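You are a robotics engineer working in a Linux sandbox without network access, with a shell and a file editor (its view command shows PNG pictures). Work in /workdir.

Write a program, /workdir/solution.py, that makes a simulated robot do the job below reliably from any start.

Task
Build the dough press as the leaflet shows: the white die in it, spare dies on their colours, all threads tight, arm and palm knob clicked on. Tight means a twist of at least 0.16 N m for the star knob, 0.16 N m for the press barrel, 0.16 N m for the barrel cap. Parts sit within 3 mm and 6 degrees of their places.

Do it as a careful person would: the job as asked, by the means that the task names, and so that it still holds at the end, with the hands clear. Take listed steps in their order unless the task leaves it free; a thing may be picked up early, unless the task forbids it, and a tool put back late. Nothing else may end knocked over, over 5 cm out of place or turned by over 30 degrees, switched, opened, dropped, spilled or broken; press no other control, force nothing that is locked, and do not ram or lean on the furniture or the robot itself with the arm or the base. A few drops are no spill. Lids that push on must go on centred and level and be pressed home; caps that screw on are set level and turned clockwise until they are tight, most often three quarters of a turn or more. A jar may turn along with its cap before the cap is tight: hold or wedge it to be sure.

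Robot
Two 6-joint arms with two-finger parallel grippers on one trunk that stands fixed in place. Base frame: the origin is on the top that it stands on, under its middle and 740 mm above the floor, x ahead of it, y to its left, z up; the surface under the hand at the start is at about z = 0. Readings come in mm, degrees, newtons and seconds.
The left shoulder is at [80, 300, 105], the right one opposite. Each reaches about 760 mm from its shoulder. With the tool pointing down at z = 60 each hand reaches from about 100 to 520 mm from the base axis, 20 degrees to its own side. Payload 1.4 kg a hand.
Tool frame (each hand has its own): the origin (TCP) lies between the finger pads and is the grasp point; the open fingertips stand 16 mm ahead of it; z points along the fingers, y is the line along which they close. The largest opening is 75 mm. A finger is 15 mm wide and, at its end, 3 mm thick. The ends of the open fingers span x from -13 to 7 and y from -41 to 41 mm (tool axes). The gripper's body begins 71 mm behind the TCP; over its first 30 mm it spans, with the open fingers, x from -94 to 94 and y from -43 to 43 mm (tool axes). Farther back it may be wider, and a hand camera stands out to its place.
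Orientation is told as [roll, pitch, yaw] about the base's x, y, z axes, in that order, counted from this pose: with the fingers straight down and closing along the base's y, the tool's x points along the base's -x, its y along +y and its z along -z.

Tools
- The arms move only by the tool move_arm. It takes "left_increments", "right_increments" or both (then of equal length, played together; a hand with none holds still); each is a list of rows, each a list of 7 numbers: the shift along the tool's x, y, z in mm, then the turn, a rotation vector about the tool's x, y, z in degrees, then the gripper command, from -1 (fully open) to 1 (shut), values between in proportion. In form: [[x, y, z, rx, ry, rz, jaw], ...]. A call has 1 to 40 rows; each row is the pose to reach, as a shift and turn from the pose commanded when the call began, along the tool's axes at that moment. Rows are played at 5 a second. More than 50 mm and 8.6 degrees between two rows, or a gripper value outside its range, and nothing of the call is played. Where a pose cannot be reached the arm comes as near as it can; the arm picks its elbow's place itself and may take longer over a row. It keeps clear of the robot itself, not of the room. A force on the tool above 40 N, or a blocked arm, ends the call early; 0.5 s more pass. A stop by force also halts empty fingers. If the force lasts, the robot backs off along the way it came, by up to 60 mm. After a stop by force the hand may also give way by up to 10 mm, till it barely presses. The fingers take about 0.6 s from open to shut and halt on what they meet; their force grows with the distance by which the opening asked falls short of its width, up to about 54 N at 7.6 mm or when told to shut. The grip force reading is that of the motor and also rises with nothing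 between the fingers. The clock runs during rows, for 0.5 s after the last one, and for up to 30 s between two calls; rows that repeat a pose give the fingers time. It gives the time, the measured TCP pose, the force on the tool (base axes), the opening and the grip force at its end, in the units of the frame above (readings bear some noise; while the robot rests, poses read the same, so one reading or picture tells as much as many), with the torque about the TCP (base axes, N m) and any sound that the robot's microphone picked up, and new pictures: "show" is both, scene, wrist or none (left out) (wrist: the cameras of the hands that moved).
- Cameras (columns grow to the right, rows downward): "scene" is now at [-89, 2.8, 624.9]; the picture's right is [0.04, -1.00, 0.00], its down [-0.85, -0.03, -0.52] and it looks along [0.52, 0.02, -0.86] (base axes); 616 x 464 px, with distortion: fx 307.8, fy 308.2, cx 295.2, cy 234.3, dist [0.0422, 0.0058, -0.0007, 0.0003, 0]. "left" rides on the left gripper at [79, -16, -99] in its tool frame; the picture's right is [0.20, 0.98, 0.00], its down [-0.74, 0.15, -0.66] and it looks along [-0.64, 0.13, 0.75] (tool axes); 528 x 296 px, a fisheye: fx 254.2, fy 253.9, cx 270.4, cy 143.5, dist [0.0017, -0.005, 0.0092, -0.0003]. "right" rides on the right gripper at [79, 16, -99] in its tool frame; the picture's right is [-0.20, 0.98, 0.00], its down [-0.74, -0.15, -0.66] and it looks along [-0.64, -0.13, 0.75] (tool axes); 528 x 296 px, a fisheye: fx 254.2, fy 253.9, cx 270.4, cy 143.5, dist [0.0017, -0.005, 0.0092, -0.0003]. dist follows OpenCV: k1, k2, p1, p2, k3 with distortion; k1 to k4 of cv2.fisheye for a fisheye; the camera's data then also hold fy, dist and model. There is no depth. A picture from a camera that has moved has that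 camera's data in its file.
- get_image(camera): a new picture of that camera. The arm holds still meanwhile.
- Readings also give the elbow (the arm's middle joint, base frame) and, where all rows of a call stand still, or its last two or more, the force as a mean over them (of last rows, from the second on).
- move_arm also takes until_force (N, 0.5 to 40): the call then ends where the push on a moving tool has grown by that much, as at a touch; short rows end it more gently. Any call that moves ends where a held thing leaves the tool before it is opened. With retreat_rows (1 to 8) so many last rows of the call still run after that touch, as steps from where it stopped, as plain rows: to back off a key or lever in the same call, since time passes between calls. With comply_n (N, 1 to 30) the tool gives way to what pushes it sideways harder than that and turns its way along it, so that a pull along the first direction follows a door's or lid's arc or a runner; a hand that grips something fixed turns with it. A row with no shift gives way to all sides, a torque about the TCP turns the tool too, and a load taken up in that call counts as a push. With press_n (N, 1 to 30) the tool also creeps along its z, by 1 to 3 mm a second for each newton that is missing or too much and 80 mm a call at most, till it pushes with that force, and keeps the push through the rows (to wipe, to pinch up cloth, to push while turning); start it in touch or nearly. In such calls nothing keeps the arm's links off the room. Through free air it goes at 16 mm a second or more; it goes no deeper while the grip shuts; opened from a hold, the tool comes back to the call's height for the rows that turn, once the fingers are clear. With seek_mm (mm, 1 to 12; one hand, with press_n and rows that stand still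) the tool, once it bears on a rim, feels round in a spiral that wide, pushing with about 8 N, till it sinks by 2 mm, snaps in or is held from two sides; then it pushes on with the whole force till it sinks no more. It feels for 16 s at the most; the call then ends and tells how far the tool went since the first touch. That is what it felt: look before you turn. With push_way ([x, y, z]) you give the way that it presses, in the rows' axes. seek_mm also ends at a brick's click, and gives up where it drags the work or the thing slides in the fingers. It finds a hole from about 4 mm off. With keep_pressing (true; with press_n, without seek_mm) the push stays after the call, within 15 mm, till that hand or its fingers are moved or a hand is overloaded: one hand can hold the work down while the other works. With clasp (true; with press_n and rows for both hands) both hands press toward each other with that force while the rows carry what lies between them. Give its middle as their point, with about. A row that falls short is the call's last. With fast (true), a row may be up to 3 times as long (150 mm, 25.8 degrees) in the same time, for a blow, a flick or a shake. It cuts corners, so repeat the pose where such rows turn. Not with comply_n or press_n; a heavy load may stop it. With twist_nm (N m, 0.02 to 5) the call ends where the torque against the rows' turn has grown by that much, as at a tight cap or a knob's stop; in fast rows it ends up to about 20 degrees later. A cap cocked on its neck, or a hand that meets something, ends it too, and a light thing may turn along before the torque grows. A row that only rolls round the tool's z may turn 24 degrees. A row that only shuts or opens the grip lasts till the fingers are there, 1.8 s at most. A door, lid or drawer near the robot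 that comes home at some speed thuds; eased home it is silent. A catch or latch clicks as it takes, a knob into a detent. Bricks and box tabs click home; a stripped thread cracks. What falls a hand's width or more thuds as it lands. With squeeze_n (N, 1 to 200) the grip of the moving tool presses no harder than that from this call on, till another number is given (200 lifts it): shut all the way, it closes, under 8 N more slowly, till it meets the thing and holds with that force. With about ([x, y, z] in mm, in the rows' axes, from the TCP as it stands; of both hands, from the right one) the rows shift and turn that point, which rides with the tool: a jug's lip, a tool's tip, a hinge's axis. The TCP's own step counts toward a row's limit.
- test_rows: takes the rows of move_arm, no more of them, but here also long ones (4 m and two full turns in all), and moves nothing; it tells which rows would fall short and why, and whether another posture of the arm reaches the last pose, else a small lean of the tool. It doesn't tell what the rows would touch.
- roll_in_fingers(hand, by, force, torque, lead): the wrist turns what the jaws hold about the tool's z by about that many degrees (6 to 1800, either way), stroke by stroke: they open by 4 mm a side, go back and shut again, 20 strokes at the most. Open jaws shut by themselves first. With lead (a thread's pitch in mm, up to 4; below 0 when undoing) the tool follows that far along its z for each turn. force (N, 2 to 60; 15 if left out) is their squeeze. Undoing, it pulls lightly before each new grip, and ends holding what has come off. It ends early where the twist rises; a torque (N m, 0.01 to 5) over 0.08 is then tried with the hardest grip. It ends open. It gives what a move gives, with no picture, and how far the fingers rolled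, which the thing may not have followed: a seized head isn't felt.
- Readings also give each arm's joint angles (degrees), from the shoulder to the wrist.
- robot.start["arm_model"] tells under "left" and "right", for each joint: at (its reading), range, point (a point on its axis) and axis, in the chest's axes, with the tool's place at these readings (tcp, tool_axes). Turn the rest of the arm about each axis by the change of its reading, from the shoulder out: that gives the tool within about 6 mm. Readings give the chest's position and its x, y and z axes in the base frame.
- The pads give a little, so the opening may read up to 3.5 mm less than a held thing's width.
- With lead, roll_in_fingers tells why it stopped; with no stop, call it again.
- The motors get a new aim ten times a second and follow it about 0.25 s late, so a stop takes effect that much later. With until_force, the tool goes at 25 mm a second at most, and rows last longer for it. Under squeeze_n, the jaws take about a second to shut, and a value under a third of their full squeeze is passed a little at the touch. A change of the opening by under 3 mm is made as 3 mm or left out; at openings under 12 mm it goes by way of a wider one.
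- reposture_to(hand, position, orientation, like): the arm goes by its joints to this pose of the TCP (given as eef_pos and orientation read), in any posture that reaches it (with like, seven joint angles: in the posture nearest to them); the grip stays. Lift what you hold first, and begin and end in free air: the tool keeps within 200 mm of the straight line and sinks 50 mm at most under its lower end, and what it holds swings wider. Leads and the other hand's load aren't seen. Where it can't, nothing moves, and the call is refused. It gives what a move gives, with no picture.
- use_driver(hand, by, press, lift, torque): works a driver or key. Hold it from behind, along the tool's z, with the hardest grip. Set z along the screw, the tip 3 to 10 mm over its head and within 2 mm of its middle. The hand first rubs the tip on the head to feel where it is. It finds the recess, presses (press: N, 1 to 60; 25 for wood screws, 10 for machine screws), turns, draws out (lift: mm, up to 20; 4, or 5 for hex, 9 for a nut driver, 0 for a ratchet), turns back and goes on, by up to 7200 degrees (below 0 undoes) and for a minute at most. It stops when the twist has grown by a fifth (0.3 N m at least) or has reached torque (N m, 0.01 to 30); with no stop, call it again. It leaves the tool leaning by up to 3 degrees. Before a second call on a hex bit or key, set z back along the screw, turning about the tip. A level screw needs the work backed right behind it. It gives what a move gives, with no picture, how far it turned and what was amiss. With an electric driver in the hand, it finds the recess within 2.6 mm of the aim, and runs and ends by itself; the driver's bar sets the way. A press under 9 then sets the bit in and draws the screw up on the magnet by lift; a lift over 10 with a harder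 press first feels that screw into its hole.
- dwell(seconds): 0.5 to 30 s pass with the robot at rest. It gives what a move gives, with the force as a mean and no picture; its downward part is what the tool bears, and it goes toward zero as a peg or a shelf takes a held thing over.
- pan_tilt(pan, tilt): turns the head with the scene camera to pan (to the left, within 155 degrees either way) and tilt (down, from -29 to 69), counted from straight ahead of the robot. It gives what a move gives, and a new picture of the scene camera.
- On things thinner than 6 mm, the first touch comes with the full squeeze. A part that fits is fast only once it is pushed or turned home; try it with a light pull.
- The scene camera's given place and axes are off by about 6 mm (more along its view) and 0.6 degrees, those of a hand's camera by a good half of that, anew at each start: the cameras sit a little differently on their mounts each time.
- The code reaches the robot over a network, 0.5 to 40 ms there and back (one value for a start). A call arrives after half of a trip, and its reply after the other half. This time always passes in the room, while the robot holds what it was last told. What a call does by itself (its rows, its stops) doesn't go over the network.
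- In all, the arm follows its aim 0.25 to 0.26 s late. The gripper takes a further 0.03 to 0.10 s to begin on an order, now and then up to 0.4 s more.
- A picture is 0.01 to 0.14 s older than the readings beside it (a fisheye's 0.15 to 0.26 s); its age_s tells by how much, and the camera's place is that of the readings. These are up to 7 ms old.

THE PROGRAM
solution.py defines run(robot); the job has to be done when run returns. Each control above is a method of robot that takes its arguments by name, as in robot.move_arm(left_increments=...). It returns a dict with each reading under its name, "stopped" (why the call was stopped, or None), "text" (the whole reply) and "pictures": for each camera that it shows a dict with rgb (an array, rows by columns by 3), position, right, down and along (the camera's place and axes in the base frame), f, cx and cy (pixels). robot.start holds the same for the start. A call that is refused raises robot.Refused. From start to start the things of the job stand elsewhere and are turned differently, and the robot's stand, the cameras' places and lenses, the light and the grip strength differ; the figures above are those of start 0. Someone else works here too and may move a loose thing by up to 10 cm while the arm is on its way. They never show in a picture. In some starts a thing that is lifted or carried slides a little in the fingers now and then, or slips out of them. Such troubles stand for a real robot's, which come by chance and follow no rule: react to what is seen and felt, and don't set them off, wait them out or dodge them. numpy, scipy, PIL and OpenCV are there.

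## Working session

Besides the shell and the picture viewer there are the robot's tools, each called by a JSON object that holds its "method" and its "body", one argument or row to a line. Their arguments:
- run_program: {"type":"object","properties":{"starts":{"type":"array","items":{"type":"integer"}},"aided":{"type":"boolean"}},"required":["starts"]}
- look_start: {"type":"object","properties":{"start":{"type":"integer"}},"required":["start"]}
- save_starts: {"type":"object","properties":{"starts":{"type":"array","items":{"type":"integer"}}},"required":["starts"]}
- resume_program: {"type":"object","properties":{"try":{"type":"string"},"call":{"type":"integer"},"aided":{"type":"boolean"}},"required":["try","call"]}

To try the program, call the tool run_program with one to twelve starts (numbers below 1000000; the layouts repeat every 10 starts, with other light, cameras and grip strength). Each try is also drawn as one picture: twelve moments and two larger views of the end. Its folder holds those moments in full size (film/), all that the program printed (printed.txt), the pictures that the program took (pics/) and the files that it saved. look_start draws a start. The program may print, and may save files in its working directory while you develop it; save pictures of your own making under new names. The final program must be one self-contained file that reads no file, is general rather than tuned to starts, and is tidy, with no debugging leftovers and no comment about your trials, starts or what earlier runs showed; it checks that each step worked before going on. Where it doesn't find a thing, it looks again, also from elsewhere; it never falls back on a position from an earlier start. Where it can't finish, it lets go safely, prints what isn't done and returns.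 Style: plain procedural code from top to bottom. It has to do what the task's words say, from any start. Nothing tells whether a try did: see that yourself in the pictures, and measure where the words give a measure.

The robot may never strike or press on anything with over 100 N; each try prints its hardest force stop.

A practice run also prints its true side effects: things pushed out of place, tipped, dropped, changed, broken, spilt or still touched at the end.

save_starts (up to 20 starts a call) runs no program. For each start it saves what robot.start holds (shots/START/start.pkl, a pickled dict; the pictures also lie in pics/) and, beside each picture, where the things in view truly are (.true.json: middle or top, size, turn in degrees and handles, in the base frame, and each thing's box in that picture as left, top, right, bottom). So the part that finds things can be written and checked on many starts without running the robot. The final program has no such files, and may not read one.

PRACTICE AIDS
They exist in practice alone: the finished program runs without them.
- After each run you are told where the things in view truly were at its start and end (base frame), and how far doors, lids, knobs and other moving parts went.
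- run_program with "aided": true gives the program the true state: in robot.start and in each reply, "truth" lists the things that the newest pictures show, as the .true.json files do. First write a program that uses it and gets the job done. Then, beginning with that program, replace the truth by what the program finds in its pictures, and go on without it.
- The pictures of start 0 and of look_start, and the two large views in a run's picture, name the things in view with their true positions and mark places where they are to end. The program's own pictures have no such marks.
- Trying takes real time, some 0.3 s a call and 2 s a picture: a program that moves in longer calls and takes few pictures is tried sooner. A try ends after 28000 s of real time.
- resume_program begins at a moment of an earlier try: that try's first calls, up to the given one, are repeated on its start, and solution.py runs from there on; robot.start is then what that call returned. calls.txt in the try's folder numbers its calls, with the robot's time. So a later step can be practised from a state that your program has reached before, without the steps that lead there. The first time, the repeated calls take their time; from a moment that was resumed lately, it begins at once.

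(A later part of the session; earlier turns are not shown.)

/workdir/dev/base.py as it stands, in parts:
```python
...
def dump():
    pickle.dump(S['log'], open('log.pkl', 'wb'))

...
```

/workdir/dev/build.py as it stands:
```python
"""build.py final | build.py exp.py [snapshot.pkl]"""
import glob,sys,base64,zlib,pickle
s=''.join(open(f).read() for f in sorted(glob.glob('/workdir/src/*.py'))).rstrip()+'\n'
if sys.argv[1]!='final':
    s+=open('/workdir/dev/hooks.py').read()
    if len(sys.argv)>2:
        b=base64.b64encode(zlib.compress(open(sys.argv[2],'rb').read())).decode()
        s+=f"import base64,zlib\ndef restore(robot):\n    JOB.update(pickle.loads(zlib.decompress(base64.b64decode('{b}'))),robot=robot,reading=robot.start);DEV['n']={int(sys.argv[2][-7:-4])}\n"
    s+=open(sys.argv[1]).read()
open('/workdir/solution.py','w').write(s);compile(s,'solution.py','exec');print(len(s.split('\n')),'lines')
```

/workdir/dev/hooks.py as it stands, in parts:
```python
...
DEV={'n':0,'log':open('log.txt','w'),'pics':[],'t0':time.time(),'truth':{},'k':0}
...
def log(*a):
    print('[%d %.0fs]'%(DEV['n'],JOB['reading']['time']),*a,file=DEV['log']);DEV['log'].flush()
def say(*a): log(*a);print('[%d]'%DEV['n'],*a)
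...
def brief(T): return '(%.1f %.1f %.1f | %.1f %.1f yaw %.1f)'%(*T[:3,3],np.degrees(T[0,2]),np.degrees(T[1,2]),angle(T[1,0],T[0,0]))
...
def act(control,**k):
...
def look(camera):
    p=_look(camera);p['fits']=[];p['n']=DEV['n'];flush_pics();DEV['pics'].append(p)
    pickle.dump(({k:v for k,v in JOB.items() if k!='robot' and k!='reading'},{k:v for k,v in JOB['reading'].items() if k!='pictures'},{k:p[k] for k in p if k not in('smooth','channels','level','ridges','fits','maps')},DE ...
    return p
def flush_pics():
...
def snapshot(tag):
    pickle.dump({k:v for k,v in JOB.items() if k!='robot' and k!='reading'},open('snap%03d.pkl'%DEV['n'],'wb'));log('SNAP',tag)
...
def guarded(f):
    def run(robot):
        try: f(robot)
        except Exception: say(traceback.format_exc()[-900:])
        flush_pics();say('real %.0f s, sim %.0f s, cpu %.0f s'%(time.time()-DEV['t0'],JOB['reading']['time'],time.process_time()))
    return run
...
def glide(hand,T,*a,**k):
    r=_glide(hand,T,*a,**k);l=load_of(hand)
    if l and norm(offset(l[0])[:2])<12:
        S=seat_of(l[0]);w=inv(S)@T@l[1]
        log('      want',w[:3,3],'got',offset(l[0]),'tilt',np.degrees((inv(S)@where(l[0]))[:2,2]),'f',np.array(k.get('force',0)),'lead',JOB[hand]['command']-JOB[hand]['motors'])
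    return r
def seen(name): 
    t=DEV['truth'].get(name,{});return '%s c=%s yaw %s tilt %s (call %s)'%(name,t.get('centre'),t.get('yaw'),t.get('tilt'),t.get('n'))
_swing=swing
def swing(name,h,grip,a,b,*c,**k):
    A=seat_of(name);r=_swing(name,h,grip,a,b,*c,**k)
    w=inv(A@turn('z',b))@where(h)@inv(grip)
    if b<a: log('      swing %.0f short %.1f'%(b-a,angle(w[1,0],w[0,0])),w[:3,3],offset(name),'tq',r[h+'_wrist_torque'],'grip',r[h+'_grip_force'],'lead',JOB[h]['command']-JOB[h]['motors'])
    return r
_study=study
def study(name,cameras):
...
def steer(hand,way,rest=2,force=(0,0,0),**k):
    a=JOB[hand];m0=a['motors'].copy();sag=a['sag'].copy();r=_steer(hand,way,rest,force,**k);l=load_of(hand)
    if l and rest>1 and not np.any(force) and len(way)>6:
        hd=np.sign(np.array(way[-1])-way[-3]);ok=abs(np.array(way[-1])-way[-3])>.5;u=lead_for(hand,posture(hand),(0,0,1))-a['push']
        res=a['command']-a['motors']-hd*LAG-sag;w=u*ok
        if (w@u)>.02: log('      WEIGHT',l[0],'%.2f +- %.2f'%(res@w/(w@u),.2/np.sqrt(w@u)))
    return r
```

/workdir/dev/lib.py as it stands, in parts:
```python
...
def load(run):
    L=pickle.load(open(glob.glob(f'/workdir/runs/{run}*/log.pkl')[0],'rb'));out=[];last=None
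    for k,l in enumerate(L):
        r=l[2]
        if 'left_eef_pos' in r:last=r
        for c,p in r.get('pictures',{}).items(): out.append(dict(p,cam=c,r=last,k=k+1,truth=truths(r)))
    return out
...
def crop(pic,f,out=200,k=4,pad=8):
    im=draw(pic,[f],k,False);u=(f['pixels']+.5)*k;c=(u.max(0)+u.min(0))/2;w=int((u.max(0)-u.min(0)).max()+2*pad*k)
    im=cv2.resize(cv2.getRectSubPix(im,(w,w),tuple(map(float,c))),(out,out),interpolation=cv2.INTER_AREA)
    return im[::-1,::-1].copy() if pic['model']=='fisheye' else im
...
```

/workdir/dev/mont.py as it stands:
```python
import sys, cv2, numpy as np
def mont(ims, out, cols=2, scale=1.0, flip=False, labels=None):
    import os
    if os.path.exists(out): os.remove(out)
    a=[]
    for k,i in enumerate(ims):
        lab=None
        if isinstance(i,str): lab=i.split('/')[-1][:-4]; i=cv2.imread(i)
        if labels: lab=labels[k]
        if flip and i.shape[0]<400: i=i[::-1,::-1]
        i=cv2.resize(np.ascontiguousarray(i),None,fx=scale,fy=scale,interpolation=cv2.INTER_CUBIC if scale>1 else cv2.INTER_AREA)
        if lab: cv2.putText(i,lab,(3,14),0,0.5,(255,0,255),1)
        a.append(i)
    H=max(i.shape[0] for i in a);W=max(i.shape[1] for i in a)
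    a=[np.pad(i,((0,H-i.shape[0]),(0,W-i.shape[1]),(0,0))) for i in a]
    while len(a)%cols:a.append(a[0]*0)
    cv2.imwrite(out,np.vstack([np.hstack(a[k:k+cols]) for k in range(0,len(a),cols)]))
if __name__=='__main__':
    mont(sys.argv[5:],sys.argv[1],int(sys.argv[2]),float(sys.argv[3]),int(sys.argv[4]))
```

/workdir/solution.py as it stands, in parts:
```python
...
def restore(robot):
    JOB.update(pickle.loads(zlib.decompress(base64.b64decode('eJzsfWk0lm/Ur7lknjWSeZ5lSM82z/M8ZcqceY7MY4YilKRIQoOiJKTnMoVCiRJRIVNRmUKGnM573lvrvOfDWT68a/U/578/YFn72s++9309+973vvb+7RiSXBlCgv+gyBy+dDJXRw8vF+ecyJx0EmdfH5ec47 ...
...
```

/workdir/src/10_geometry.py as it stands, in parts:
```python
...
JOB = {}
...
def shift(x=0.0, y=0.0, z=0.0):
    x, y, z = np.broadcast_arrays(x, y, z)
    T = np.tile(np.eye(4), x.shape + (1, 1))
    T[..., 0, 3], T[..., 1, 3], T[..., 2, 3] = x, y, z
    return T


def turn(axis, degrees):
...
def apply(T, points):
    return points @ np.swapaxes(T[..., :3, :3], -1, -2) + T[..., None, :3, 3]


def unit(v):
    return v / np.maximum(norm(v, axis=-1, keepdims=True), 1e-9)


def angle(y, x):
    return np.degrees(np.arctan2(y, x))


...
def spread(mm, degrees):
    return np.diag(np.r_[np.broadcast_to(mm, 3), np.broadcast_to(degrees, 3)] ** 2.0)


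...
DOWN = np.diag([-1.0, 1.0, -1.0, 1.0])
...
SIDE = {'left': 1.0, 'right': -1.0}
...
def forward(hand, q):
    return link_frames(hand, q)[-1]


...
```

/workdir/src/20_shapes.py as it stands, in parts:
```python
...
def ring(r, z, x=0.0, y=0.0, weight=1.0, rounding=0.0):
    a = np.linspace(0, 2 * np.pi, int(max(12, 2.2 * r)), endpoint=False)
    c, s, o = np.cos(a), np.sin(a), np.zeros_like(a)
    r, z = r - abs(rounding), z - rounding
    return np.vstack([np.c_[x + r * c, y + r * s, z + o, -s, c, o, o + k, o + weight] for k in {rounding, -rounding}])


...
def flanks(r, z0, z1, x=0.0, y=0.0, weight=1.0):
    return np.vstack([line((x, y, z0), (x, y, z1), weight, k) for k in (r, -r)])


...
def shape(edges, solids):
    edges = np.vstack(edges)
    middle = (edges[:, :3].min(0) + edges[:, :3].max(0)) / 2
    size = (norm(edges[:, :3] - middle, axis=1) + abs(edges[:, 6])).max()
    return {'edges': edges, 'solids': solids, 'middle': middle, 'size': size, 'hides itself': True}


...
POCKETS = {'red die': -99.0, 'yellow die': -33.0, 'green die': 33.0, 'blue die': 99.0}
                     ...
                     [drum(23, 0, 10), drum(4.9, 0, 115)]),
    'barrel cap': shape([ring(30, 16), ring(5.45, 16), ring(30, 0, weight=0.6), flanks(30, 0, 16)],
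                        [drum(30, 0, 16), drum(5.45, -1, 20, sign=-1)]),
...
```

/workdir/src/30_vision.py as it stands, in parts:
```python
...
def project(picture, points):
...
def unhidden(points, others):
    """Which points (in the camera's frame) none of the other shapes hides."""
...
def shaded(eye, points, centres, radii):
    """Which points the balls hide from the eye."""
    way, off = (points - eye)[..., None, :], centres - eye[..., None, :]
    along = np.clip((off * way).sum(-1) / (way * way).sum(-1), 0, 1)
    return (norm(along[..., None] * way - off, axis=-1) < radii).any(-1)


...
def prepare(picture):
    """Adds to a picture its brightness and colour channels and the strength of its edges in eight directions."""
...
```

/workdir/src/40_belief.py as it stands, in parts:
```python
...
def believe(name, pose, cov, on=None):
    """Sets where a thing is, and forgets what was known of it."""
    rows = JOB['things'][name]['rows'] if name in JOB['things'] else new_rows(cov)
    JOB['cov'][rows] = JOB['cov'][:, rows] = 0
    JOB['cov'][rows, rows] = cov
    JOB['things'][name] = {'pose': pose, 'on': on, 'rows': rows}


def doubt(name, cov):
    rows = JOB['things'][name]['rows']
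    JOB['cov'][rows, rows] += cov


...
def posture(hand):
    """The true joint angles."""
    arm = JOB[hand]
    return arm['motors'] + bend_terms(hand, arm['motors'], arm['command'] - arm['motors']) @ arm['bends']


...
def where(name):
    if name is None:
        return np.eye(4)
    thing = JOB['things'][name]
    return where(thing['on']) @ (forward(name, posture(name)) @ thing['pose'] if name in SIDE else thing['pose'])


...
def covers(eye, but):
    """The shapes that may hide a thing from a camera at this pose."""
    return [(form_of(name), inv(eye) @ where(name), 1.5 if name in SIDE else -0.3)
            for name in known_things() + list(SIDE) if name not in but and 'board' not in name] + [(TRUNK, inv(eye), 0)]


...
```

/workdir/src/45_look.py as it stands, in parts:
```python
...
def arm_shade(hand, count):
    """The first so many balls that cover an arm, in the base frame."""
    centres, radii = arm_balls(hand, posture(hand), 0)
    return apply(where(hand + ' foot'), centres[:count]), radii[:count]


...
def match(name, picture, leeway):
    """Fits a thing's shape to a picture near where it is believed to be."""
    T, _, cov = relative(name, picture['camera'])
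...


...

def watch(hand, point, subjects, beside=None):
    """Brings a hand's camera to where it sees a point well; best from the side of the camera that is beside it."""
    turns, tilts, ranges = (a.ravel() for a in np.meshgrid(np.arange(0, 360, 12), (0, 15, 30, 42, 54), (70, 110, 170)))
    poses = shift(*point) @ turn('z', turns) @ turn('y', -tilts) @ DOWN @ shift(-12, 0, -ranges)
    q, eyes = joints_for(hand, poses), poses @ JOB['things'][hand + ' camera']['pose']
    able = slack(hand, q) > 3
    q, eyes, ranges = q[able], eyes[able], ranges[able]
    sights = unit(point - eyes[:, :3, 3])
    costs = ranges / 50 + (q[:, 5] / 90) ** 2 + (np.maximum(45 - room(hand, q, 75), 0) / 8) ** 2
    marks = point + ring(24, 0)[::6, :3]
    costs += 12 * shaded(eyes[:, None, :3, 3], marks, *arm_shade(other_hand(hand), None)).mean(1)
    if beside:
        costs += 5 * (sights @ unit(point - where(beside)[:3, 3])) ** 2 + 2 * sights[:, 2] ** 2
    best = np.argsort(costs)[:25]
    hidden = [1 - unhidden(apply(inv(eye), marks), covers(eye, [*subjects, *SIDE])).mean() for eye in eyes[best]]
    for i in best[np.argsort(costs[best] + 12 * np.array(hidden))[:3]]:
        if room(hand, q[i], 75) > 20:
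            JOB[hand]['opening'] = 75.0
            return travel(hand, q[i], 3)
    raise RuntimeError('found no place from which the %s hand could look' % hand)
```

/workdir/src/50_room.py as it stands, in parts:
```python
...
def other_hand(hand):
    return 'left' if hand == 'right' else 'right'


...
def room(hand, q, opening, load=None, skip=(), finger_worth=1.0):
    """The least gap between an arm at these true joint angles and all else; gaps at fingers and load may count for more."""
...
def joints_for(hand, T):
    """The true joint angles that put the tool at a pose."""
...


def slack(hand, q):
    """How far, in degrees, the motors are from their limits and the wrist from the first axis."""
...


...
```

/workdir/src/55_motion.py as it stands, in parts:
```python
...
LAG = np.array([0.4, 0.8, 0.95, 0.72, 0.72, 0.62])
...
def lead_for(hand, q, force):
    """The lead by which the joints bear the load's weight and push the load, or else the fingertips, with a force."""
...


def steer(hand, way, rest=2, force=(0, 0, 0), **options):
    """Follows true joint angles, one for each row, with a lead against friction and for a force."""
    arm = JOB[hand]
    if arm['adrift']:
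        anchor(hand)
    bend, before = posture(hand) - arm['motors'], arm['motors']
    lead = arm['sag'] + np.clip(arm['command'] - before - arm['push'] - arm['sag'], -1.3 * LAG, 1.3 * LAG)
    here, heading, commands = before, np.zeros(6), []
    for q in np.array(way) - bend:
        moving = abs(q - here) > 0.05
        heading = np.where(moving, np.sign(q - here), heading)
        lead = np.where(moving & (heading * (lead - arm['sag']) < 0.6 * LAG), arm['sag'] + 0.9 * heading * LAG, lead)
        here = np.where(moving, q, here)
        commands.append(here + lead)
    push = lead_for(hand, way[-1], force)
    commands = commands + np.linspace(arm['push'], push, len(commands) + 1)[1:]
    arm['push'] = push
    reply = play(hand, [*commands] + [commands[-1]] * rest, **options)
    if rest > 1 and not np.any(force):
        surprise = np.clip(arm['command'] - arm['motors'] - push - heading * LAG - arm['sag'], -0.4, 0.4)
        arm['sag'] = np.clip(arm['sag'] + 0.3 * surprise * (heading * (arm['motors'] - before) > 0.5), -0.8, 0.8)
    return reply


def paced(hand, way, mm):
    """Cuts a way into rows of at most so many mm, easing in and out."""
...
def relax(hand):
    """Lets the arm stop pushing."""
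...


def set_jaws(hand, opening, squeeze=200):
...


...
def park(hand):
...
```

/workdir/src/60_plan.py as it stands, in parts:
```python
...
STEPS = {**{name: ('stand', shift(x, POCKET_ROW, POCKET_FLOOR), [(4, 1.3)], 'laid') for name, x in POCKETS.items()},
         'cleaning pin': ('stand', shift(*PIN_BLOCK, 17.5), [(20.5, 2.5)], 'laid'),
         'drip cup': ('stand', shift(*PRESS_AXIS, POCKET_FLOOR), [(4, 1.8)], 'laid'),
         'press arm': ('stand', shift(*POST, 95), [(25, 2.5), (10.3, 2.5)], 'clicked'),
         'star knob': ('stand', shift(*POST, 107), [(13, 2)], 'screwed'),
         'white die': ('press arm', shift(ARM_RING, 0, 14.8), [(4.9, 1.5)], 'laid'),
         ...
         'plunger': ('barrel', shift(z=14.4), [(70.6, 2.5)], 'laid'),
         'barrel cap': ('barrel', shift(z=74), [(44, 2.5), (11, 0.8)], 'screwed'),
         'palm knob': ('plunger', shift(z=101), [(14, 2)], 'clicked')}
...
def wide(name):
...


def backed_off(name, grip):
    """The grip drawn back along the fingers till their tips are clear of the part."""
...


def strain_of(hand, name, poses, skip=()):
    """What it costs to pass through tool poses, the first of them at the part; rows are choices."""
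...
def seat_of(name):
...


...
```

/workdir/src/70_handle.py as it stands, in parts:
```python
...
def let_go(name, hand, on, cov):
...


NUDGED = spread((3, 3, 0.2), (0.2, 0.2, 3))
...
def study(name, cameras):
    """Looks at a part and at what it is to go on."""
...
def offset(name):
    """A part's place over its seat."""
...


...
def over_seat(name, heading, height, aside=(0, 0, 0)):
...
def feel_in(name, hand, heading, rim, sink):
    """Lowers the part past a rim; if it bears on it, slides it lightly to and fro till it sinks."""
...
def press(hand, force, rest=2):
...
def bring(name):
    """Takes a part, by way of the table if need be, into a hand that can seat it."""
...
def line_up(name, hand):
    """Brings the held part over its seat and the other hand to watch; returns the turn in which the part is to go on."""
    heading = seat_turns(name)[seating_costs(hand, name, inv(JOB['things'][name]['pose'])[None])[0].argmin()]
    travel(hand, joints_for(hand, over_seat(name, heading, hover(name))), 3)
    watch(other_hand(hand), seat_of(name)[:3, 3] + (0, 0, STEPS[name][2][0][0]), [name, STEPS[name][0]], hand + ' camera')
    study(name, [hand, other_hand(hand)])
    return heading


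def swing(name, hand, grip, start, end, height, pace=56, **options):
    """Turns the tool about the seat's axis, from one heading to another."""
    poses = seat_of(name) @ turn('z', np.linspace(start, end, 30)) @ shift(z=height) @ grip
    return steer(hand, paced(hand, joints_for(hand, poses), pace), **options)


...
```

```bash
cd /workdir && python3 - <<'E'
exec(open('/dev/stdin').read()) if 0 else None
def sub(p,a,b,n=1):
    s=open(p).read();assert a in s,(p,a);open(p,'w').write(s.replace(a,b,n))
s=open('src/45_look.py').read();a=s.index('def watch(')
s=s[:a]+'''def watch(hand, point, subjects, beside=None, near=190):
    """Brings a hand's camera to where it sees a point between its fingers; best from the side of a camera beside it.

    Tells whether it found such a place.
    """
    turns, slants, rolls, ranges = (a.ravel() for a in np.meshgrid(
        np.arange(0, 360, 12), (25, 40, 55, 70, 84), (-80, -40, 0, 40, 80), near * np.array([1, 1.25, 1.6])))
    mount = JOB['things'][hand + ' camera']['pose']
    poses = (shift(*point) @ turn('z', turns) @ turn('y', -slants) @ DOWN @ turn('z', rolls) @ shift(z=-ranges)
             @ turn('x', 7 * SIDE[hand]) @ turn('y', 28) @ shift(*-mount[:3, 3]))
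    q = joints_for(hand, poses)
    able = slack(hand, q) > 3
    q, eyes, ranges = q[able], poses[able] @ mount, ranges[able]
    sights, gaps = unit(point - eyes[:, :3, 3]), room(hand, q, 75)
    costs = ranges / 50 + (q[:, 5] / 90) ** 2 + (np.maximum(45 - gaps, 0) / 8) ** 2
    marks = point + ring(24, 0)[::6, :3]
    costs += 12 * shaded(eyes[:, None, :3, 3], marks, *arm_shade(other_hand(hand), None)).mean(1)
    if beside:
        costs += 5 * (sights @ unit(point - where(beside)[:3, 3])) ** 2 + 2 * sights[:, 2] ** 2
    best = [i for i in np.argsort(costs) if gaps[i] > 22][:25]
    if not best:
        return False
    hidden = [1 - unhidden(apply(inv(eye), marks), covers(eye, [*subjects, *SIDE])).mean() for eye in eyes[best]]
    JOB[hand]['opening'] = 75.0
    travel(hand, q[best[np.argmin(costs[best] + 12 * np.array(hidden))]], 3)
    return True


'''
open('src/45_look.py','w').write(s)
sub('src/55_motion.py','-1.3 * LAG, 1.3 * LAG)','-2 * LAG, 2 * LAG)')
sub('src/55_motion.py',"arm['sag'], -0.4, 0.4)","arm['sag'], -0.7, 0.7)")
sub('src/55_motion.py',"arm['sag'] + 0.3 * surprise * (heading * (arm['motors'] - before) > 0.5), -0.8, 0.8)","arm['sag'] + 0.45 * surprise * (heading * (arm['motors'] - before) > 0.5), -1.2, 1.2)")
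sub('src/20_shapes.py',"shape([ring(30, 16), ring(5.45, 16), ring(30, 0, weight=0.6), flanks(30, 0, 16)]","shape([ring(30.2, 16), ring(5.45, 16), ring(30.2, 0, weight=0.6), flanks(30.2, 0, 16)]")
sub('src/60_plan.py',"shift(z=74), [(44, 2.5), (11, 0.8)]","shift(z=73), [(45, 2.5), (12, 2)]")
sub('src/70_handle.py',"seat_of(name)[:3, 3] + (0, 0, STEPS[name][2][0][0])","seat_of(name)[:3, 3] + (0, 0, np.mean(STEPS[name][2], 0)[0])")
sub('src/70_handle.py',"study(name, [hand, other_hand(hand)])\n    return heading","study(name, [hand, other_hand(hand), 'scene'])\n    return heading")
s=open('dev/hooks.py').read()
s=s.replace("    if l and rest>1 and not np.any(force) and len(way)>6:","    DEV.setdefault('steers',[]).append(dict(n=DEV['n'],hand=hand,way=np.array(way),m0=m0,m=a['motors'],c=a['command'],push=a['push'],sag=sag,rest=rest,force=np.array(force),load=l,u=lead_for(hand,posture(hand),(0,0,1))-lead_for(hand,posture(hand),0),q=posture(hand)))\n    if 0:")
s=s.replace("flush_pics();say('real","flush_pics();pickle.dump(DEV.get('steers'),open('steers.pkl','wb'));say('real")
open('dev/hooks.py','w').write(s)
E
cd dev; cat > t11.py <<'E'
from lib import *
J,R,p,T=pickle.load(open('../runs/015_start11/v478.pkl','rb'))
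JOB.update(pickle.load(open('../runs/015_start11/snap484.pkl','rb')));JOB['reading']=R
hand='left';point=seat_of('palm knob')[:3,3]+(0,0,14)
def travel(h,q,r): 
    E=where(h+' foot')@forward(h,q)@JOB['things'][h+' camera']['pose'];print(q,room(h,q,75),E[:3,3],unit(point-E[:3,3]),project(p,apply(inv(E),point[None])))
t=time.time();print(watch(hand,point,['palm knob','plunger'],'right camera'),time.time()-t)
E
python3 t11.py
```

```text
Traceback (most recent call last):
  File "/workdir/dev/t11.py", line 7, in <module>
    t=time.time();print(watch(hand,point,['palm knob','plunger'],'right camera'),time.time()-t)
                        ~~~~~^^^^^^^^^^^^^^^^^^^^^^^^^^^^^^^^^^^^^^^^^^^^^^^^^^^
  File "/workdir/src/45_look.py", line 68, in watch
    travel(hand, q[best[np.argmin(costs[best] + 12 * np.array(hidden))]], 3)
    ~~~~~~^^^^^^^^^^^^^^^^^^^^^^^^^^^^^^^^^^^^^^^^^^^^^^^^^^^^^^^^^^^^^^^^^^
  File "/workdir/src/55_motion.py", line 95, in travel
    steer(hand, paced(hand, find_way(hand, goal), 46 if load_of(hand) else 56), rest)
    ~~~~~^^^^^^^^^^^^^^^^^^^^^^^^^^^^^^^^^^^^^^^^^^^^^^^^^^^^^^^^^^^^^^^^^^^^^^^^^^^^
  File "/workdir/src/55_motion.py", line 75, in steer
    reply = play(hand, [*commands] + [commands[-1]] * rest, **options)
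  File "/workdir/src/55_motion.py", line 34, in play
    reply = act('move_arm', **{hand + '_increments': rows.tolist()}, fast=fast, **options)
  File "/workdir/src/55_motion.py", line 11, in act
    reply = getattr(JOB['robot'], control)(**arguments)
                    ~~~^^^^^^^^^
KeyError: 'robot'
```

```bash
cd /workdir && sed -i 's/^t=time.time();print(watch/import lib;lib.travel=travel;t=time.time();print(watch/' dev/t11.py && (cd dev; python3 t11.py) && python3 - <<'E'
s=open('src/70_handle.py').read()
a=s.index('def swing(')
s=s[:a]+'''def lay_in(name, hand, heading):
    glide(hand, over_seat(name, heading, -1.5), 8)
    let_go(name, hand, STEPS[name][0], spread(1.5, 1.5))


def click_on(name, hand, heading):
    glide(hand, over_seat(name, heading, max(0, offset(name)[2] - 5)), 3, rest=0)
    for force in (5, 10, 16, 22, 28, 34):
        if 'heard' in press(hand, force)['text']:
            break
    relax(hand)
    let_go(name, hand, STEPS[name][0], spread(1.5, 1.5))
    doubt('stand', NUDGED / 4)


PITCHES = {'star knob': 1.5, 'barrel': 2.0, 'barrel cap': 2.0}
FIRM = 0.42


def swing(name, hand, grip, headings, heights, pace=56, **options):
    """Turns the tool about the seat's axis, from one heading and height to another."""
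    poses = seat_of(name) @ turn('z', np.linspace(*headings, 30)) @ shift(z=np.linspace(*heights, 30)) @ grip
    return steer(hand, paced(hand, joints_for(hand, poses), pace), **options)


def stroke_ends(name, hand, grip, heading):
    """The headings between which the hand can turn the part."""
    ends = []
    for way in (1, -1):
        headings = heading + way * np.arange(0, 220, 5.0)
        costs = strain_of(hand, name, (seat_of(name) @ turn('z', headings) @ shift(z=[[0], [8]]) @ grip)[..., None, :, :]).max(0)
        ends.append(headings[max(0, np.cumprod(costs < 15).sum() - 1)])
    return ends


def screw_on(name, hand, heading):
    """Turns the part in strokes till the twist rises, and then makes sure that it is tight."""
    parent, seat = STEPS[name][:2]
    press(hand, 2)
    press(hand, 4, 3)
    study(name, SIDE)
    park(other_hand(hand))
    grip, height = inv(JOB['things'][name]['pose']), offset(name)[2]
    first, last = stroke_ends(name, hand, grip, heading)
    start, torque, to_go = heading, 0, 1.5 * 360 * max(height, 4) / PITCHES[name]
    believe(name, seat @ shift(z=height), spread((0.4, 0.4, 2), 0.7), parent)
    while True:
        set_jaws(hand, 0, 22)
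        lower = max(0, height - PITCHES[name] * (start - last) / 360)
        reply = swing(name, hand, grip, (start, last), (height, lower), 22, rest=1, force=(0, 0, -1), twist_nm=0.25)
        held = inv(seat_of(name)) @ where(hand) @ inv(grip)
        end = last + (angle(held[1, 0], held[0, 0]) - last + 90) % 360 - 90
        height, to_go = np.interp(end, (last, start), (lower, height)), to_go - max(start - end, 40)
        if reply['stopped'] or reply[hand + '_wrist_torque'][2] > 0.25:
            set_jaws(hand, 0)
            for _ in range(5):
                reply = swing(name, hand, grip, (end, end - 1.5), (height, height), force=(0, 0, -1))
                end, torque = end - 1.5, reply[hand + '_wrist_torque'][2]
                if torque > FIRM:
                    break
            relax(hand)
        set_jaws(hand, wide(name))
        if torque > FIRM or to_go < 0:
            break
        start = first
        swing(name, hand, grip, (end, start), (height, height), rest=0)
    swing(name, hand, grip, (end, heading), (height, height), rest=0)
    glide(hand, seat_of(name) @ turn('z', heading) @ shift(z=height) @ backed_off(name, grip), rest=3)
    JOB['things'][name]['pose'] = seat @ shift(z=height)
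    doubt('stand', NUDGED / 4)
    if torque < FIRM:
        raise RuntimeError('the %s does not get tight' % name)


FASTEN = {'laid': lay_in, 'clicked': click_on, 'screwed': screw_on}


'''
open('src/70_handle.py','w').write(s)
s=open('dev/hooks.py').read()
a=s.index('_swing=swing');b=s.index('_study=study')
s=s[:a]+'''_swing=swing
def swing(name,h,grip,hs,*c,**k):
    A=seat_of(name);r=_swing(name,h,grip,hs,*c,**k);a,b=hs
    w=inv(A@turn('z',b))@where(h)@inv(grip)
    if b<a and 'force' in k: log('      swing %.0f short %.1f'%(b-a,angle(w[1,0],w[0,0])),w[:3,3],'h %.1f'%c[0][1],'tq',r[h+'_wrist_torque'],'grip',r[h+'_grip_force'],'STOP' if r['stopped'] else '')
    return r
'''+s[b:]
open('dev/hooks.py','w').write(s)
E
cat > dev/x4.py <<'E'
@guarded
def run(robot):
    restore(robot);JOB['things']['barrel']['pose']=STEPS['barrel'][1];doubt('stand',NUDGED);doubt('barrel',spread((.3,.3,1),.3));act('pan_tilt',pan=5,tilt=50)
    for name in STEPS:
      if name in JOB['done'] or name in POCKETS: continue
      try:
        snapshot(name)
        h=bring(name);az=line_up(name,h);snapshot(name+' lined up')
        for rim in STEPS[name][2]:
            n0=DEV['n'];feel_in(name,h,az,*rim);say(name,h,'in',DEV['n']-n0,offset(name))
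        G=inv(JOB['things'][name]['pose'])
        if name=='barrel cap': CG,CH,CA=G,h,az
        FASTEN[STEPS[name][3]](name,h,az)
        study(name,SIDE);say(name,'left at',brief(inv(seat_of(name))@where(name)),seen(name))
        JOB['done'].append(name)
      except RuntimeError as e:
        say(name,e);return
    snapshot('end')
    name='barrel cap';h=CH;park(other_hand(h));JOB[h]['opening']=75.;S=seat_of(name)@turn('z',CA)
    travel(h,joints_for(h,S@CG@shift(z=-70)));glide(h,S@CG);set_jaws(h,0)
    for k in range(9):
        r=swing(name,h,CG,(CA-2*k,CA-2*k-2),(0,0),force=(0,0,-1));look('scene');say(2*k+2,r[h+'_wrist_torque'],'heard' in r['text'],DEV['truth']['stand']['yaw'],DEV['truth'][name]['yaw'],DEV['truth']['barrel']['yaw'])
E
python3 dev/build.py dev/x4.py runs/014_start11/snap336.pkl; sed -i 's/n=min((n for n in G\[.GRIPS.\] if n in G\[.JOB.\]\[.things.\])/n=min((n for n in G["GRIPS"] if n in G["JOB"]["things"] and n not in G["JOB"]["done"] or n=="barrel cap")/' dev/sim.py; python3 dev/sim.py runs/014_start11/v336.pkl
```

```text
[  9.23 -40.23 120.43  53.44  34.3    7.25] 57.229513587775415 [109.32 218.34 261.3 ] [ 0.67 -0.74 -0.1 ] [[275.16  89.44]]
True 0.045866966247558594
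1411 lines
[360] plunger right in 8 [-1.   1.4 61.4]
[365] plunger left at (-2.0 -2.3 -5.1 | 0.0 0.6 yaw 0.6) plunger c=None yaw None tilt None (call None)
[391] barrel cap the barrel cap slipped out of the fingers
[391] real 8 s, sim 694 s, cpu 12 s
```

```bash
cd /workdir && grep -n "n=min" dev/sim.py | cut -c1-200; tail -4 /tmp/dry/log.txt | cut -c1-200
```

```text
21:                    n=min((n for n in G["GRIPS"] if n in G["JOB"]["things"] and n not in G["JOB"]["done"] or n=="barrel cap"),key=lambda n:np.linalg.norm(G['apply'](G['where'](n),G['SHAPES'][n]['mi
[390 691s]    move r 5 {'fast': False} [ 337.5 -246.3   63.4] e [  9. -24. 145.  16.  85.  -3.] F [-1.5, 0.4, -4.4] [0, 0, 0.5] op 59 heard: snap
[391 694s]    move r 15 {'fast': True} [266.2  45.5 260.8] e [ 53.  10.  66.  67.  68. -25.] F [-1.5, 0.4, -4.4] [0, 0, 0.5] op 39 heard: snap
[391 694s] barrel cap the barrel cap slipped out of the fingers
[391 694s] real 8 s, sim 694 s, cpu 12 s
```

```bash
cd /workdir && python3 - <<'E'
s=open('dev/sim.py').read()
s=s.replace("                if o<1:\n","                was=s.__dict__.get(h);s.__dict__[h]=o<1\n                if o<1 and was: o=s.r[h+'_opening']\n                elif o<1:\n")
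open('dev/sim.py','w').write(s)
E
python3 dev/sim.py runs/014_start11/v336.pkl | tail -12
```

```text
[447] palm knob right in 8 [5.5 3.2 5.5]
[454] palm knob left at (17.2 -9.5 -32.6 | -6.7 4.0 yaw -59.6) palm knob c=None yaw None tilt None (call None)
[460] Traceback (most recent call last):
  File "solution.py", line 1348, in run
    try: f(robot)
         ~^^^^^^^
  File "solution.py", line 1410, in run
    r=swing(name,h,CG,(CA-2*k,CA-2*k-2),(0,0),force=(0,0,-1));look('scene');say(2*k+2,r[h+'_wrist_torque'],'heard' in r['text'],DEV['truth']['stand']['yaw'],DEV['truth'][name]['yaw'],DEV['truth']['barrel']['yaw'])
                                                                                                                                ~~~~~~~~~~~~^^^^^^^^^
KeyError: 'stand'

[460] real 12 s, sim 765 s, cpu 18 s
```

{"method": "resume_program", "body": {
  "try": "014_start11",
  "call": 336,
  "aided": true
}}

```text
start 11: the program ran to its end; ended at 876 s after 157 calls; force stops 0; side effects: press palm is still touched; picture: runs/016_start11/film.png
truly, at the start (base frame, mm): dough press stand middle [233.0, 76.0, 60.0], turned -90.0 degrees; green press die middle [274.0, 502.0, 14.0], turned 163.0 degrees; white press die middle [361.0, 187.0, 6.0], turned -29.0 degrees; red press die middle [349.0, 378.0, 14.0], turned 107.0 degrees; blue press die middle [508.0, 375.0, 7.0], turned -45.0 degrees; yellow press die middle [260.0, 379.0, 14.0], turned -180.0 degrees; steel drip cup middle [417.0, 588.0, 17.0], turned 47.0 degrees; cleaning pin middle [183.0, 297.0, 39.0], turned -180.0 degrees; press plunger middle [368.0, -33.0, 58.0], turned -30.0 degrees; press arm middle [283.0, -128.0, 18.0], turned -13.0 degrees;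 star knob middle [1.0, -123.0, 10.0], turned 173.0 degrees; press barrel middle [398.0, -435.0, 29.0], turned -47.0 degrees; palm knob middle [92.0, -57.0, 17.0], turned -101.0 degrees; die board middle [260.0, 379.0, 15.0], turned -90.0 degrees; press parts board middle [260.0, -206.0, 4.0], turned -90.0 degrees; dough press leaflet middle [529.0, 97.0, 133.0], turned -89.0 degrees
truly, at the end (base frame, mm): dough press stand middle [232.0, 74.0, 60.0], turned -93.0 degrees; green press die middle [274.0, 502.0, 14.0], turned 163.0 degrees; red press die middle [349.0, 378.0, 14.0], turned 107.0 degrees; blue press die middle [508.0, 375.0, 7.0], turned -45.0 degrees; yellow press die middle [260.0, 379.0, 14.0], turned 180.0 degrees; steel drip cup middle [267.0, 42.0, 29.0], turned -43.0 degrees; cleaning pin middle [272.0, -40.0, 48.0], turned 86.0 degrees; press plunger middle [267.0, 42.0, 179.0], turned -53.0 degrees; press arm middle [269.0, 79.0, 105.0], turned -93.0 degrees; star knob middle [271.0, 132.0, 117.0], turned 167.0 degrees; press barrel middle [267.0, 42.0, 150.0], turned -114.0 degrees; barrel cap middle [267.0, 42.0, 188.0], turned 157.0 degrees; palm knob middle [267.0, 42.0, 240.0], turned -153.0 degrees; dough press leaflet middle [529.0, 97.0, 133.0], turned -89.0 degrees; press parts board middle [260.0, -206.0, 4.0], turned -90.0 degrees; die board middle [260.0, 379.0, 15.0], turned -90.0 degrees
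[358] plunger right in 8 [ 1.  -0.1 62.3]
[363] plunger left at (0.5 0.6 1.3 | -0.4 -0.4 yaw 40.0) plunger c=[267.0, 43.0, 180.0] yaw -53.0 tilt 0 (call 363)
[396] barrel cap right in 8 [-1.6 -0.  36.1]
[404] barrel cap right in 8 [-0.4  0.2  7.7]
[464] barrel cap left at (-0.2 0.1 0.6 | -0.0 -0.1 yaw -0.0) barrel cap c=[267.0, 42.0, 188.0] yaw 157.0 tilt 0 (call 464)
[487] palm knob right in 12 [-3.5 -2.4  9.4]
[493] ^^^^^
  File "solution.py", line 1401, in run
    FASTEN[STEPS[name][3]](name,h,az)
    ~~~~~~~~~~~~~~~~~~~~~~^^^^^^^^^^^
  File "solution.py", line 1210, in click_on
    relax(hand)
    ~~~~~^^^^^^
  File "solution.py", line 902, in relax
    play(hand, [arm['motors'] + arm['sag'] + arm['push']])
    ~~~~^^^^^^^^^^^^^^^^^^^^^^^^^^^^^^^^^^^^^^^^^^^^^^^^^^
  File "solution.py", line 817, in play
    reply = act('move_arm', **{hand + '_increments': rows.tolist()}, fast=fast, **options)
  File "solution.py", line 1292, in act
    r=_act(control,**k)
  File "solution.py", line 794, in act
    reply = getattr(JOB['robot'], control)(**arguments)
    return self._answer()
           ~~~~~~~~~~~~^^
Refused: row 1 steps farther than a row can; nothing moved

[493] real 513 s, sim 876 s, cpu 22 s
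```

```bash
cd /workdir && grep "swing" runs/016_start11/log.txt | cut -c1-150 | tail -7; awk '/SNAP palm knob$/,0' runs/016_start11/log.txt | cut -c1-210 | grep -v "spot stand\|spot press arm\|spot barrel " | head -64; ls runs/016_start11/*.jpg | tail -12 | xargs -n1 basename | tr '\n' ' '
```

```text
[447 819s]       swing -115 short 1.3 [-0.4 -0.2  2.7] h 0.2 tq [-0.26, 0.05, 0.17] grip 19.9 
[451 826s]       swing -115 short 94.0 [-0.2  0.3  2.4] h 0.0 tq [0.01, 0.09, -0.27] grip 19.1 STOP
[454 828s]       swing -2 short 1.1 [-0.5  0.6  2.4] h 0.2 tq [0.13, -0.07, 0.33] grip 50.6 
[455 830s]       swing -2 short 1.1 [0.3 0.7 2.1] h 0.2 tq [0.02, -0.2, 0.38] grip 50.0 
[456 831s]       swing -2 short 0.6 [1.2 0.  2. ] h 0.2 tq [-0.14, 0.1, 0.35] grip 50.4 
[457 832s]       swing -2 short 0.9 [0.2 0.7 2.4] h 0.2 tq [-0.17, -0.08, 0.41] grip 49.9 
[458 833s]       swing -2 short 1.8 [-0.1  0.8  2.4] h 0.2 tq [0.0, -0.08, 0.56] grip 50.2 
[464 838s] SNAP palm knob
[465 842s]    move r 11 {'fast': True} [102.2 -85.9  63.5] e [ 66. -36. 149.  33.  62. -35.] F [4.0, 3.0, 2.8] [-0.15, 0.02, -0.12] op 75.1 
[466 842s] spot palm knob right True m 0.62 n 86 s 1.7 d [ 1.1 -2.3  2.1 -0.8  0.5  0. ] err [-2.  -0.9  1.1] tilt 1/0
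[467 843s]    move r 3 {'fast': False} [ 96.1 -81.4  53. ] e [ 67. -34. 150.  30.  62. -33.] F [0.9, -0.6, 3.6] [-0.1, -0.09, -0.04] op 59.9 
[468 846s]    move r 8 {'fast': False} [ 90.3 -62.6  30.3] e [ 71. -28. 153.  19.  64. -30.] F [2.4, -0.4, 3.3] [-0.1, 0.08, 0.13] op 59.9 
[469 847s]    move r 1 {'fast': False, 'squeeze_n': 200} [ 90.5 -61.9  30.5] e [ 72. -27. 153.  19.  64. -29.] F [3.9, 0.5, 4.0] [-0.12, 0.01, 0.07] op 38.5 
[470 848s]    move r 5 {'fast': False} [ 92.3 -59.4  60.7] e [ 71. -30. 147.  27.  64. -29.] F [0.3, 1.1, -4.9] [0.09, -0.04, 0.04] op 38.5 
[471 853s]    move r 14 {'fast': True} [267.9  40.9 276.3] e [59.  8. 67. 64. 89.  3.] F [-3.7, -4.9, -7.5] [0.07, -0.08, 0.12] op 38.5 
[472 856s]    move l 12 {'fast': True} [198.7 129.3 265.8] e [ 11. -41. 121.  51.  37.  14.] F [1.5, 1.5, 2.1] [0.07, -0.16, 0.05] op 75.1 
[473 856s] spot plunger right True m 0.76 n 38 s 2.0 d [-0.2 -1.4 -0.8  0.   0.  -0. ] err [ 1.1 -1.5 -0.7] tilt 0/0
[473 856s] spot palm knob right True m 0.61 n 66 s 1.0 d [ 1.3  0.5 -0.6  1.6 -3.1 -0.1] err [ 0.7 -1.9 -0.4] tilt 4/1
[474 856s] spot plunger left  True m 0.77 n 40 s 0.1 d [-0.1 -0.   0.1  0.1  0.   0. ] err [ 0.7 -2.1 -0.7] tilt 0/0
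[474 856s] spot palm knob left  True m 0.58 n 77 s 0.8 d [-0.8 -0.1  0.2 -3.9  2.4 -0. ] err [ 1.1 -3.  -0.3] tilt 3/1
[475 856s] spot plunger scene None  d [ 0.  0.  0. -0. -0. -0.] err [ 0.8 -1.9 -0.7] tilt 0/0
[475 856s] spot palm knob scene None  d [-0.  0. -0.  0.  0.  0.] err [ 1.3 -2.8 -0.4] tilt 3/1
[475 856s]   == STUDY palm knob [-4.1  2.9 24.8] tilt [2.3 0.8] sd [0.79, 1.82, 0.42] palm knob c=[267.0, 48.0, 265.0] yaw -153.0 tilt 1 (call 475)
[475 856s] SNAP palm knob lined up
[476 860s]    move r 7 {'fast': False} [264.6  38.5 267.8] e [60.  6. 71. 62. 92.  2.] F [4.3, 6.1, 6.3] [-0.06, 0.13, -0.01] op 38.5 
[476 860s]       want [-0. -0. 17.] got [ 1.8 -0.1 14. ] tilt [-0.1  0.7] f 0 lead [ 0.3 -1.5  0.9 -1.   0.8 -0.5]
[477 860s] spot plunger left  True m 0.75 n 40 s 1.4 d [ 0.2 -0.  -0.3  0.  -0.  -0. ] err [ 0.8 -2.  -0.7] tilt 0/0
[477 860s] spot palm knob left  True m 0.54 n 56 s 0.6 d [ 0.2 -1.1 -0.3  0.3 -0.1  0. ] err [ 0.2 -2.7 -0.3] tilt 1/3
[478 860s] spot plunger right True m 0.78 n 26 s 0.3 d [-0.2 -0.1  0.  -0.   0.1  0. ] err [ 0.8 -2.  -0.7] tilt 0/0
[478 860s] spot palm knob right True m 0.53 n 68 s 2.0 d [ 1.  -1.4  0.7  0.6 -0.4 -0. ] err [-1.2 -1.7  0. ] tilt 1/3
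[478 860s]   == STUDY palm knob [-1.1 -0.6 14.2] tilt [-0.9  1.4] sd [0.46, 0.37, 0.39] palm knob c=[268.0, 43.0, 254.0] yaw -154.0 tilt 3 (call 478)
[479 861s]    move r 3 {'fast': False} [268.2  34.3 269. ] e [59.  4. 74. 60. 91.  2.] F [2.5, 6.0, 5.7] [-0.12, 0.04, -0.1] op 38.5 
[479 861s]       want [-0.  0. 16.] got [ 0.5 -0.9 16.1] tilt [-0.3 -0.1] f 0 lead [-0.3 -1.3  0.7 -1.  -0.7 -0.4]
[480 862s]    move r 2 {'fast': False} [267.4  35.9 267.9] e [59.  4. 74. 60. 91.  2.] F [-3.1, -3.3, -5.8] [-0.11, -0.06, -0.01] op 38.5 
[480 862s]       want [-0.  0. 16.] got [ 0.  -0.3 16.5] tilt [-0.1 -0.2] f 0 lead [-0.4  0.2 -1.1 -0.8 -0.8  0.6]
[481 865s]    move r 9 {'fast': False} [266.3  35.5 265.6] e [59.  3. 76. 58. 90.  2.] F [1.8, 5.1, 5.5] [-0.11, -0.02, -0.04] op 38.5 
[481 865s]       want [0.  0.  9.5] got [-0.4 -0.9 12.7] tilt [ 0.7 -0.4] f [ 0.   0.  -0.3] lead [-0.3 -0.6  0.7 -0.4 -0.4  0.3]
[482 865s] spot plunger left  True m 0.87 n 26 s 0.0 d [ 0.  -0.1  0.  -0.  -0.  -0. ] err [ 0.7 -1.1 -0.7] tilt 0/0
[482 865s] spot palm knob left  True m 0.57 n 69 s 0.1 d [-0.1 -0.1  0.1 -0.1  0.   0. ] err [-1.1 -1.   0.5] tilt 1/1
[483 865s] spot plunger right True m 0.79 n 26 s 0.4 d [ 0.3  0.1 -0.  -0.   0.  -0. ] err [ 0.7 -1.2 -0.7] tilt 0/0
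[483 865s] spot palm knob right True m 0.53 n 66 s 0.6 d [ 0.2  0.1  0.   0.1 -0.1 -0. ] err [-1.5 -1.   0.5] tilt 1/1
[483 865s]   == STUDY palm knob [-0.8 -1.  12.7] tilt [ 0.8 -0.3] sd [0.46, 0.36, 0.42] palm knob c=[268.0, 41.0, 252.0] yaw -154.0 tilt 1 (call 483)
[484 867s]    move r 6 {'fast': False} [266.1  36.  264.2] e [59.  3. 76. 58. 91.  2.] F [-2.3, -2.6, -3.7] [0.14, 0.08, -0.02] op 38.5 
[484 867s]       want [-0.  -0.  10.7] got [ 0.1 -0.4 13.3] tilt [ 0.6 -0.5] f [ 0.8  0.  -1. ] lead [ 0.1  0.9 -1.   1.   1.5 -0.7]
[485 867s] spot plunger left  True m 0.84 n 28 s 0.0 d [ 0. -0. -0. -0. -0.  0.] err [ 0.7 -1.2 -0.7] tilt 0/0
[485 867s] spot palm knob left  True m 0.56 n 60 s 0.4 d [-0.1 -0.  -0.5 -0.   0.   0. ] err [-0.5 -1.2  0.7] tilt 1/2
[485 867s]   == STUDY palm knob [ 0.1 -0.3 12.9] tilt [ 0.6 -0.6] sd [0.39, 0.44, 0.33] palm knob c=[268.0, 41.0, 252.0] yaw -153.0 tilt 2 (call 485)
[486 869s]    move r 7 {'fast': False} [261.2  38.8 261. ] e [60.  4. 75. 59. 91.  2.] F [-2.4, -5.7, -7.6] [0.08, -0.08, 0.06] op 38.5 
[486 869s]       want [-1.4 -0.6 10.9] got [-3.4 -2.5  9.4] tilt [0.2 0.6] f [-0.6  0.6 -1. ] lead [ 0.3  0.8 -1.   0.9  0.5  0.5]
[487 869s] spot plunger left  True m 0.84 n 24 s 1.1 d [-0.  -0.2  0.   0.1  0.  -0. ] err [ 0.6 -1.3 -0.7] tilt 0/1
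[487 869s] spot palm knob left  True m 0.53 n 56 s 0.1 d [ 0.1 -0.1  0.1  0.   0.  -0. ] err [-1.2 -0.4  0.2] tilt 1/1
[487 869s]   == STUDY palm knob [-3.5 -2.4  9.4] tilt [0.2 0.6] sd [0.39, 0.53, 0.32] palm knob c=[265.0, 42.0, 249.0] yaw -153.0 tilt 1 (call 487)
[487 869s] palm knob right in 12 [-3.5 -2.4  9.4]
[488 871s]    move r 5 {'fast': False} [267.8  34.4 256.4] e [59.  3. 78. 57. 91.  2.] F [2.1, 5.3, 6.4] [0.0, 0.17, 0.03] op 38.5 
[488 871s]       want [ 0.  -0.   4.4] got [-0.8 -1.8  3.2] tilt [-0.2  0.3] f 0 lead [-0.3 -1.2  0.7 -0.9  1.1 -0.3]
[489 872s]    move r 3 {'fast': False} [265.3  36.8 252.8] e [60.  3. 78. 56. 91.  2.] F [0.9, 4.5, 9.4] [-0.01, 0.09, 0.0] op 38.5 
[489 872s]       want [-0.8 -1.8  2.7] got [-1.6 -1.   1.7] tilt [-0.1  0.1] f [ 0  0 -5] lead [-0.4  0.2  1.5  3.2  1.  -0.4]
[490 874s]    move r 3 {'fast': False} [264.8  36.1 251.7] e [60.  3. 79. 56. 91.  2.] F [0.2, 2.6, 11.1] [0.02, 0.03, 0.02] op 38.5 
[490 874s]       want [-1.6 -1.   1.2] got [-1.3 -1.9 -0.4] tilt [-0.1  0. ] f [  0   0 -10] lead [-0.4  2.   2.6  6.9  0.8 -0.4]
[491 875s]    move r 3 {'fast': False} [262.9  35.2 249. ] e [60.  2. 81. 55. 91.  2.] F [0.8, 1.6, 17.2] [-0.01, 0.04, 0.03] op 38.5 
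[491 875s]       want [-1.3 -1.9 -0.9] got [-1.7 -4.  -3.1] tilt [-0.   0.1] f [  0   0 -16] lead [-0.5  4.2  3.8 11.4  0.7 -0.4]
[492 876s]    move r 3 {'fast': True} [263.3  35.3 241.3] e [60.  3. 81. 55. 91.  2.] F [-0.9, 0.8, 20.5] [0.06, 0.03, 0.02] op 38.5 heard: snap
[492 876s]       want [-1.7 -4.  -3.6] got [ -1.3  -4.2 -10.9] tilt [-0.4  1.2] f [  0   0 -22] lead [-0.4  5.2  6.1 15.2  0.7 -0.5]
[493 876s] ^^^^^
  File "solution.py", line 1401, in run
    FASTEN[STEPS[name][3]](name,h,az)
    ~~~~~~~~~~~~~~~~~~~~~~^^^^^^^^^^^
  File "solution.py", line 1210, in click_on
    relax(hand)
    ~~~~~^^^^^^
  File "solution.py", line 902, in relax
v463.jpg v464.jpg v466.jpg v473.jpg v474.jpg v475.jpg v477.jpg v478.jpg v482.jpg v483.jpg v485.jpg v487.jpg 
```

```bash
cd /workdir && cat > dev/zoom.py <<'E'
"""zoom.py out name size run:n ... : zoomed crops round a thing, raw and with the believed shape's fit"""
from lib import *
out,name,size=sys.argv[1],sys.argv[2].replace('_',' '),int(sys.argv[3]);ims=[];lab=[]
for a in sys.argv[4:]:
    r,n=a.split(':');J,R,p,T=pickle.load(open(glob.glob(f'/workdir/runs/{r}*/v{int(n):03d}.pkl')[0],'rb'));JOB.clear();JOB.update(J);JOB['reading']=R
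    p.setdefault('arms',(np.zeros((0,3)),np.zeros(0)));p=prepare(p);f=match(name,p,spread(1,1))
    if f: ims+=[crop(p,dict(f,hits=f['hits'][:0],pixels=f['pixels']),size,6),crop(p,f,size,6)];lab+=[a,'%.2f'%f['match']]
mont(ims,out,1400//size//2*2,labels=lab)
E
cd dev; python3 zoom.py /tmp/m.png palm_knob 350 016:466 016:473 016:474 016:483 016:485 015:478
```

```text
(no output)
```

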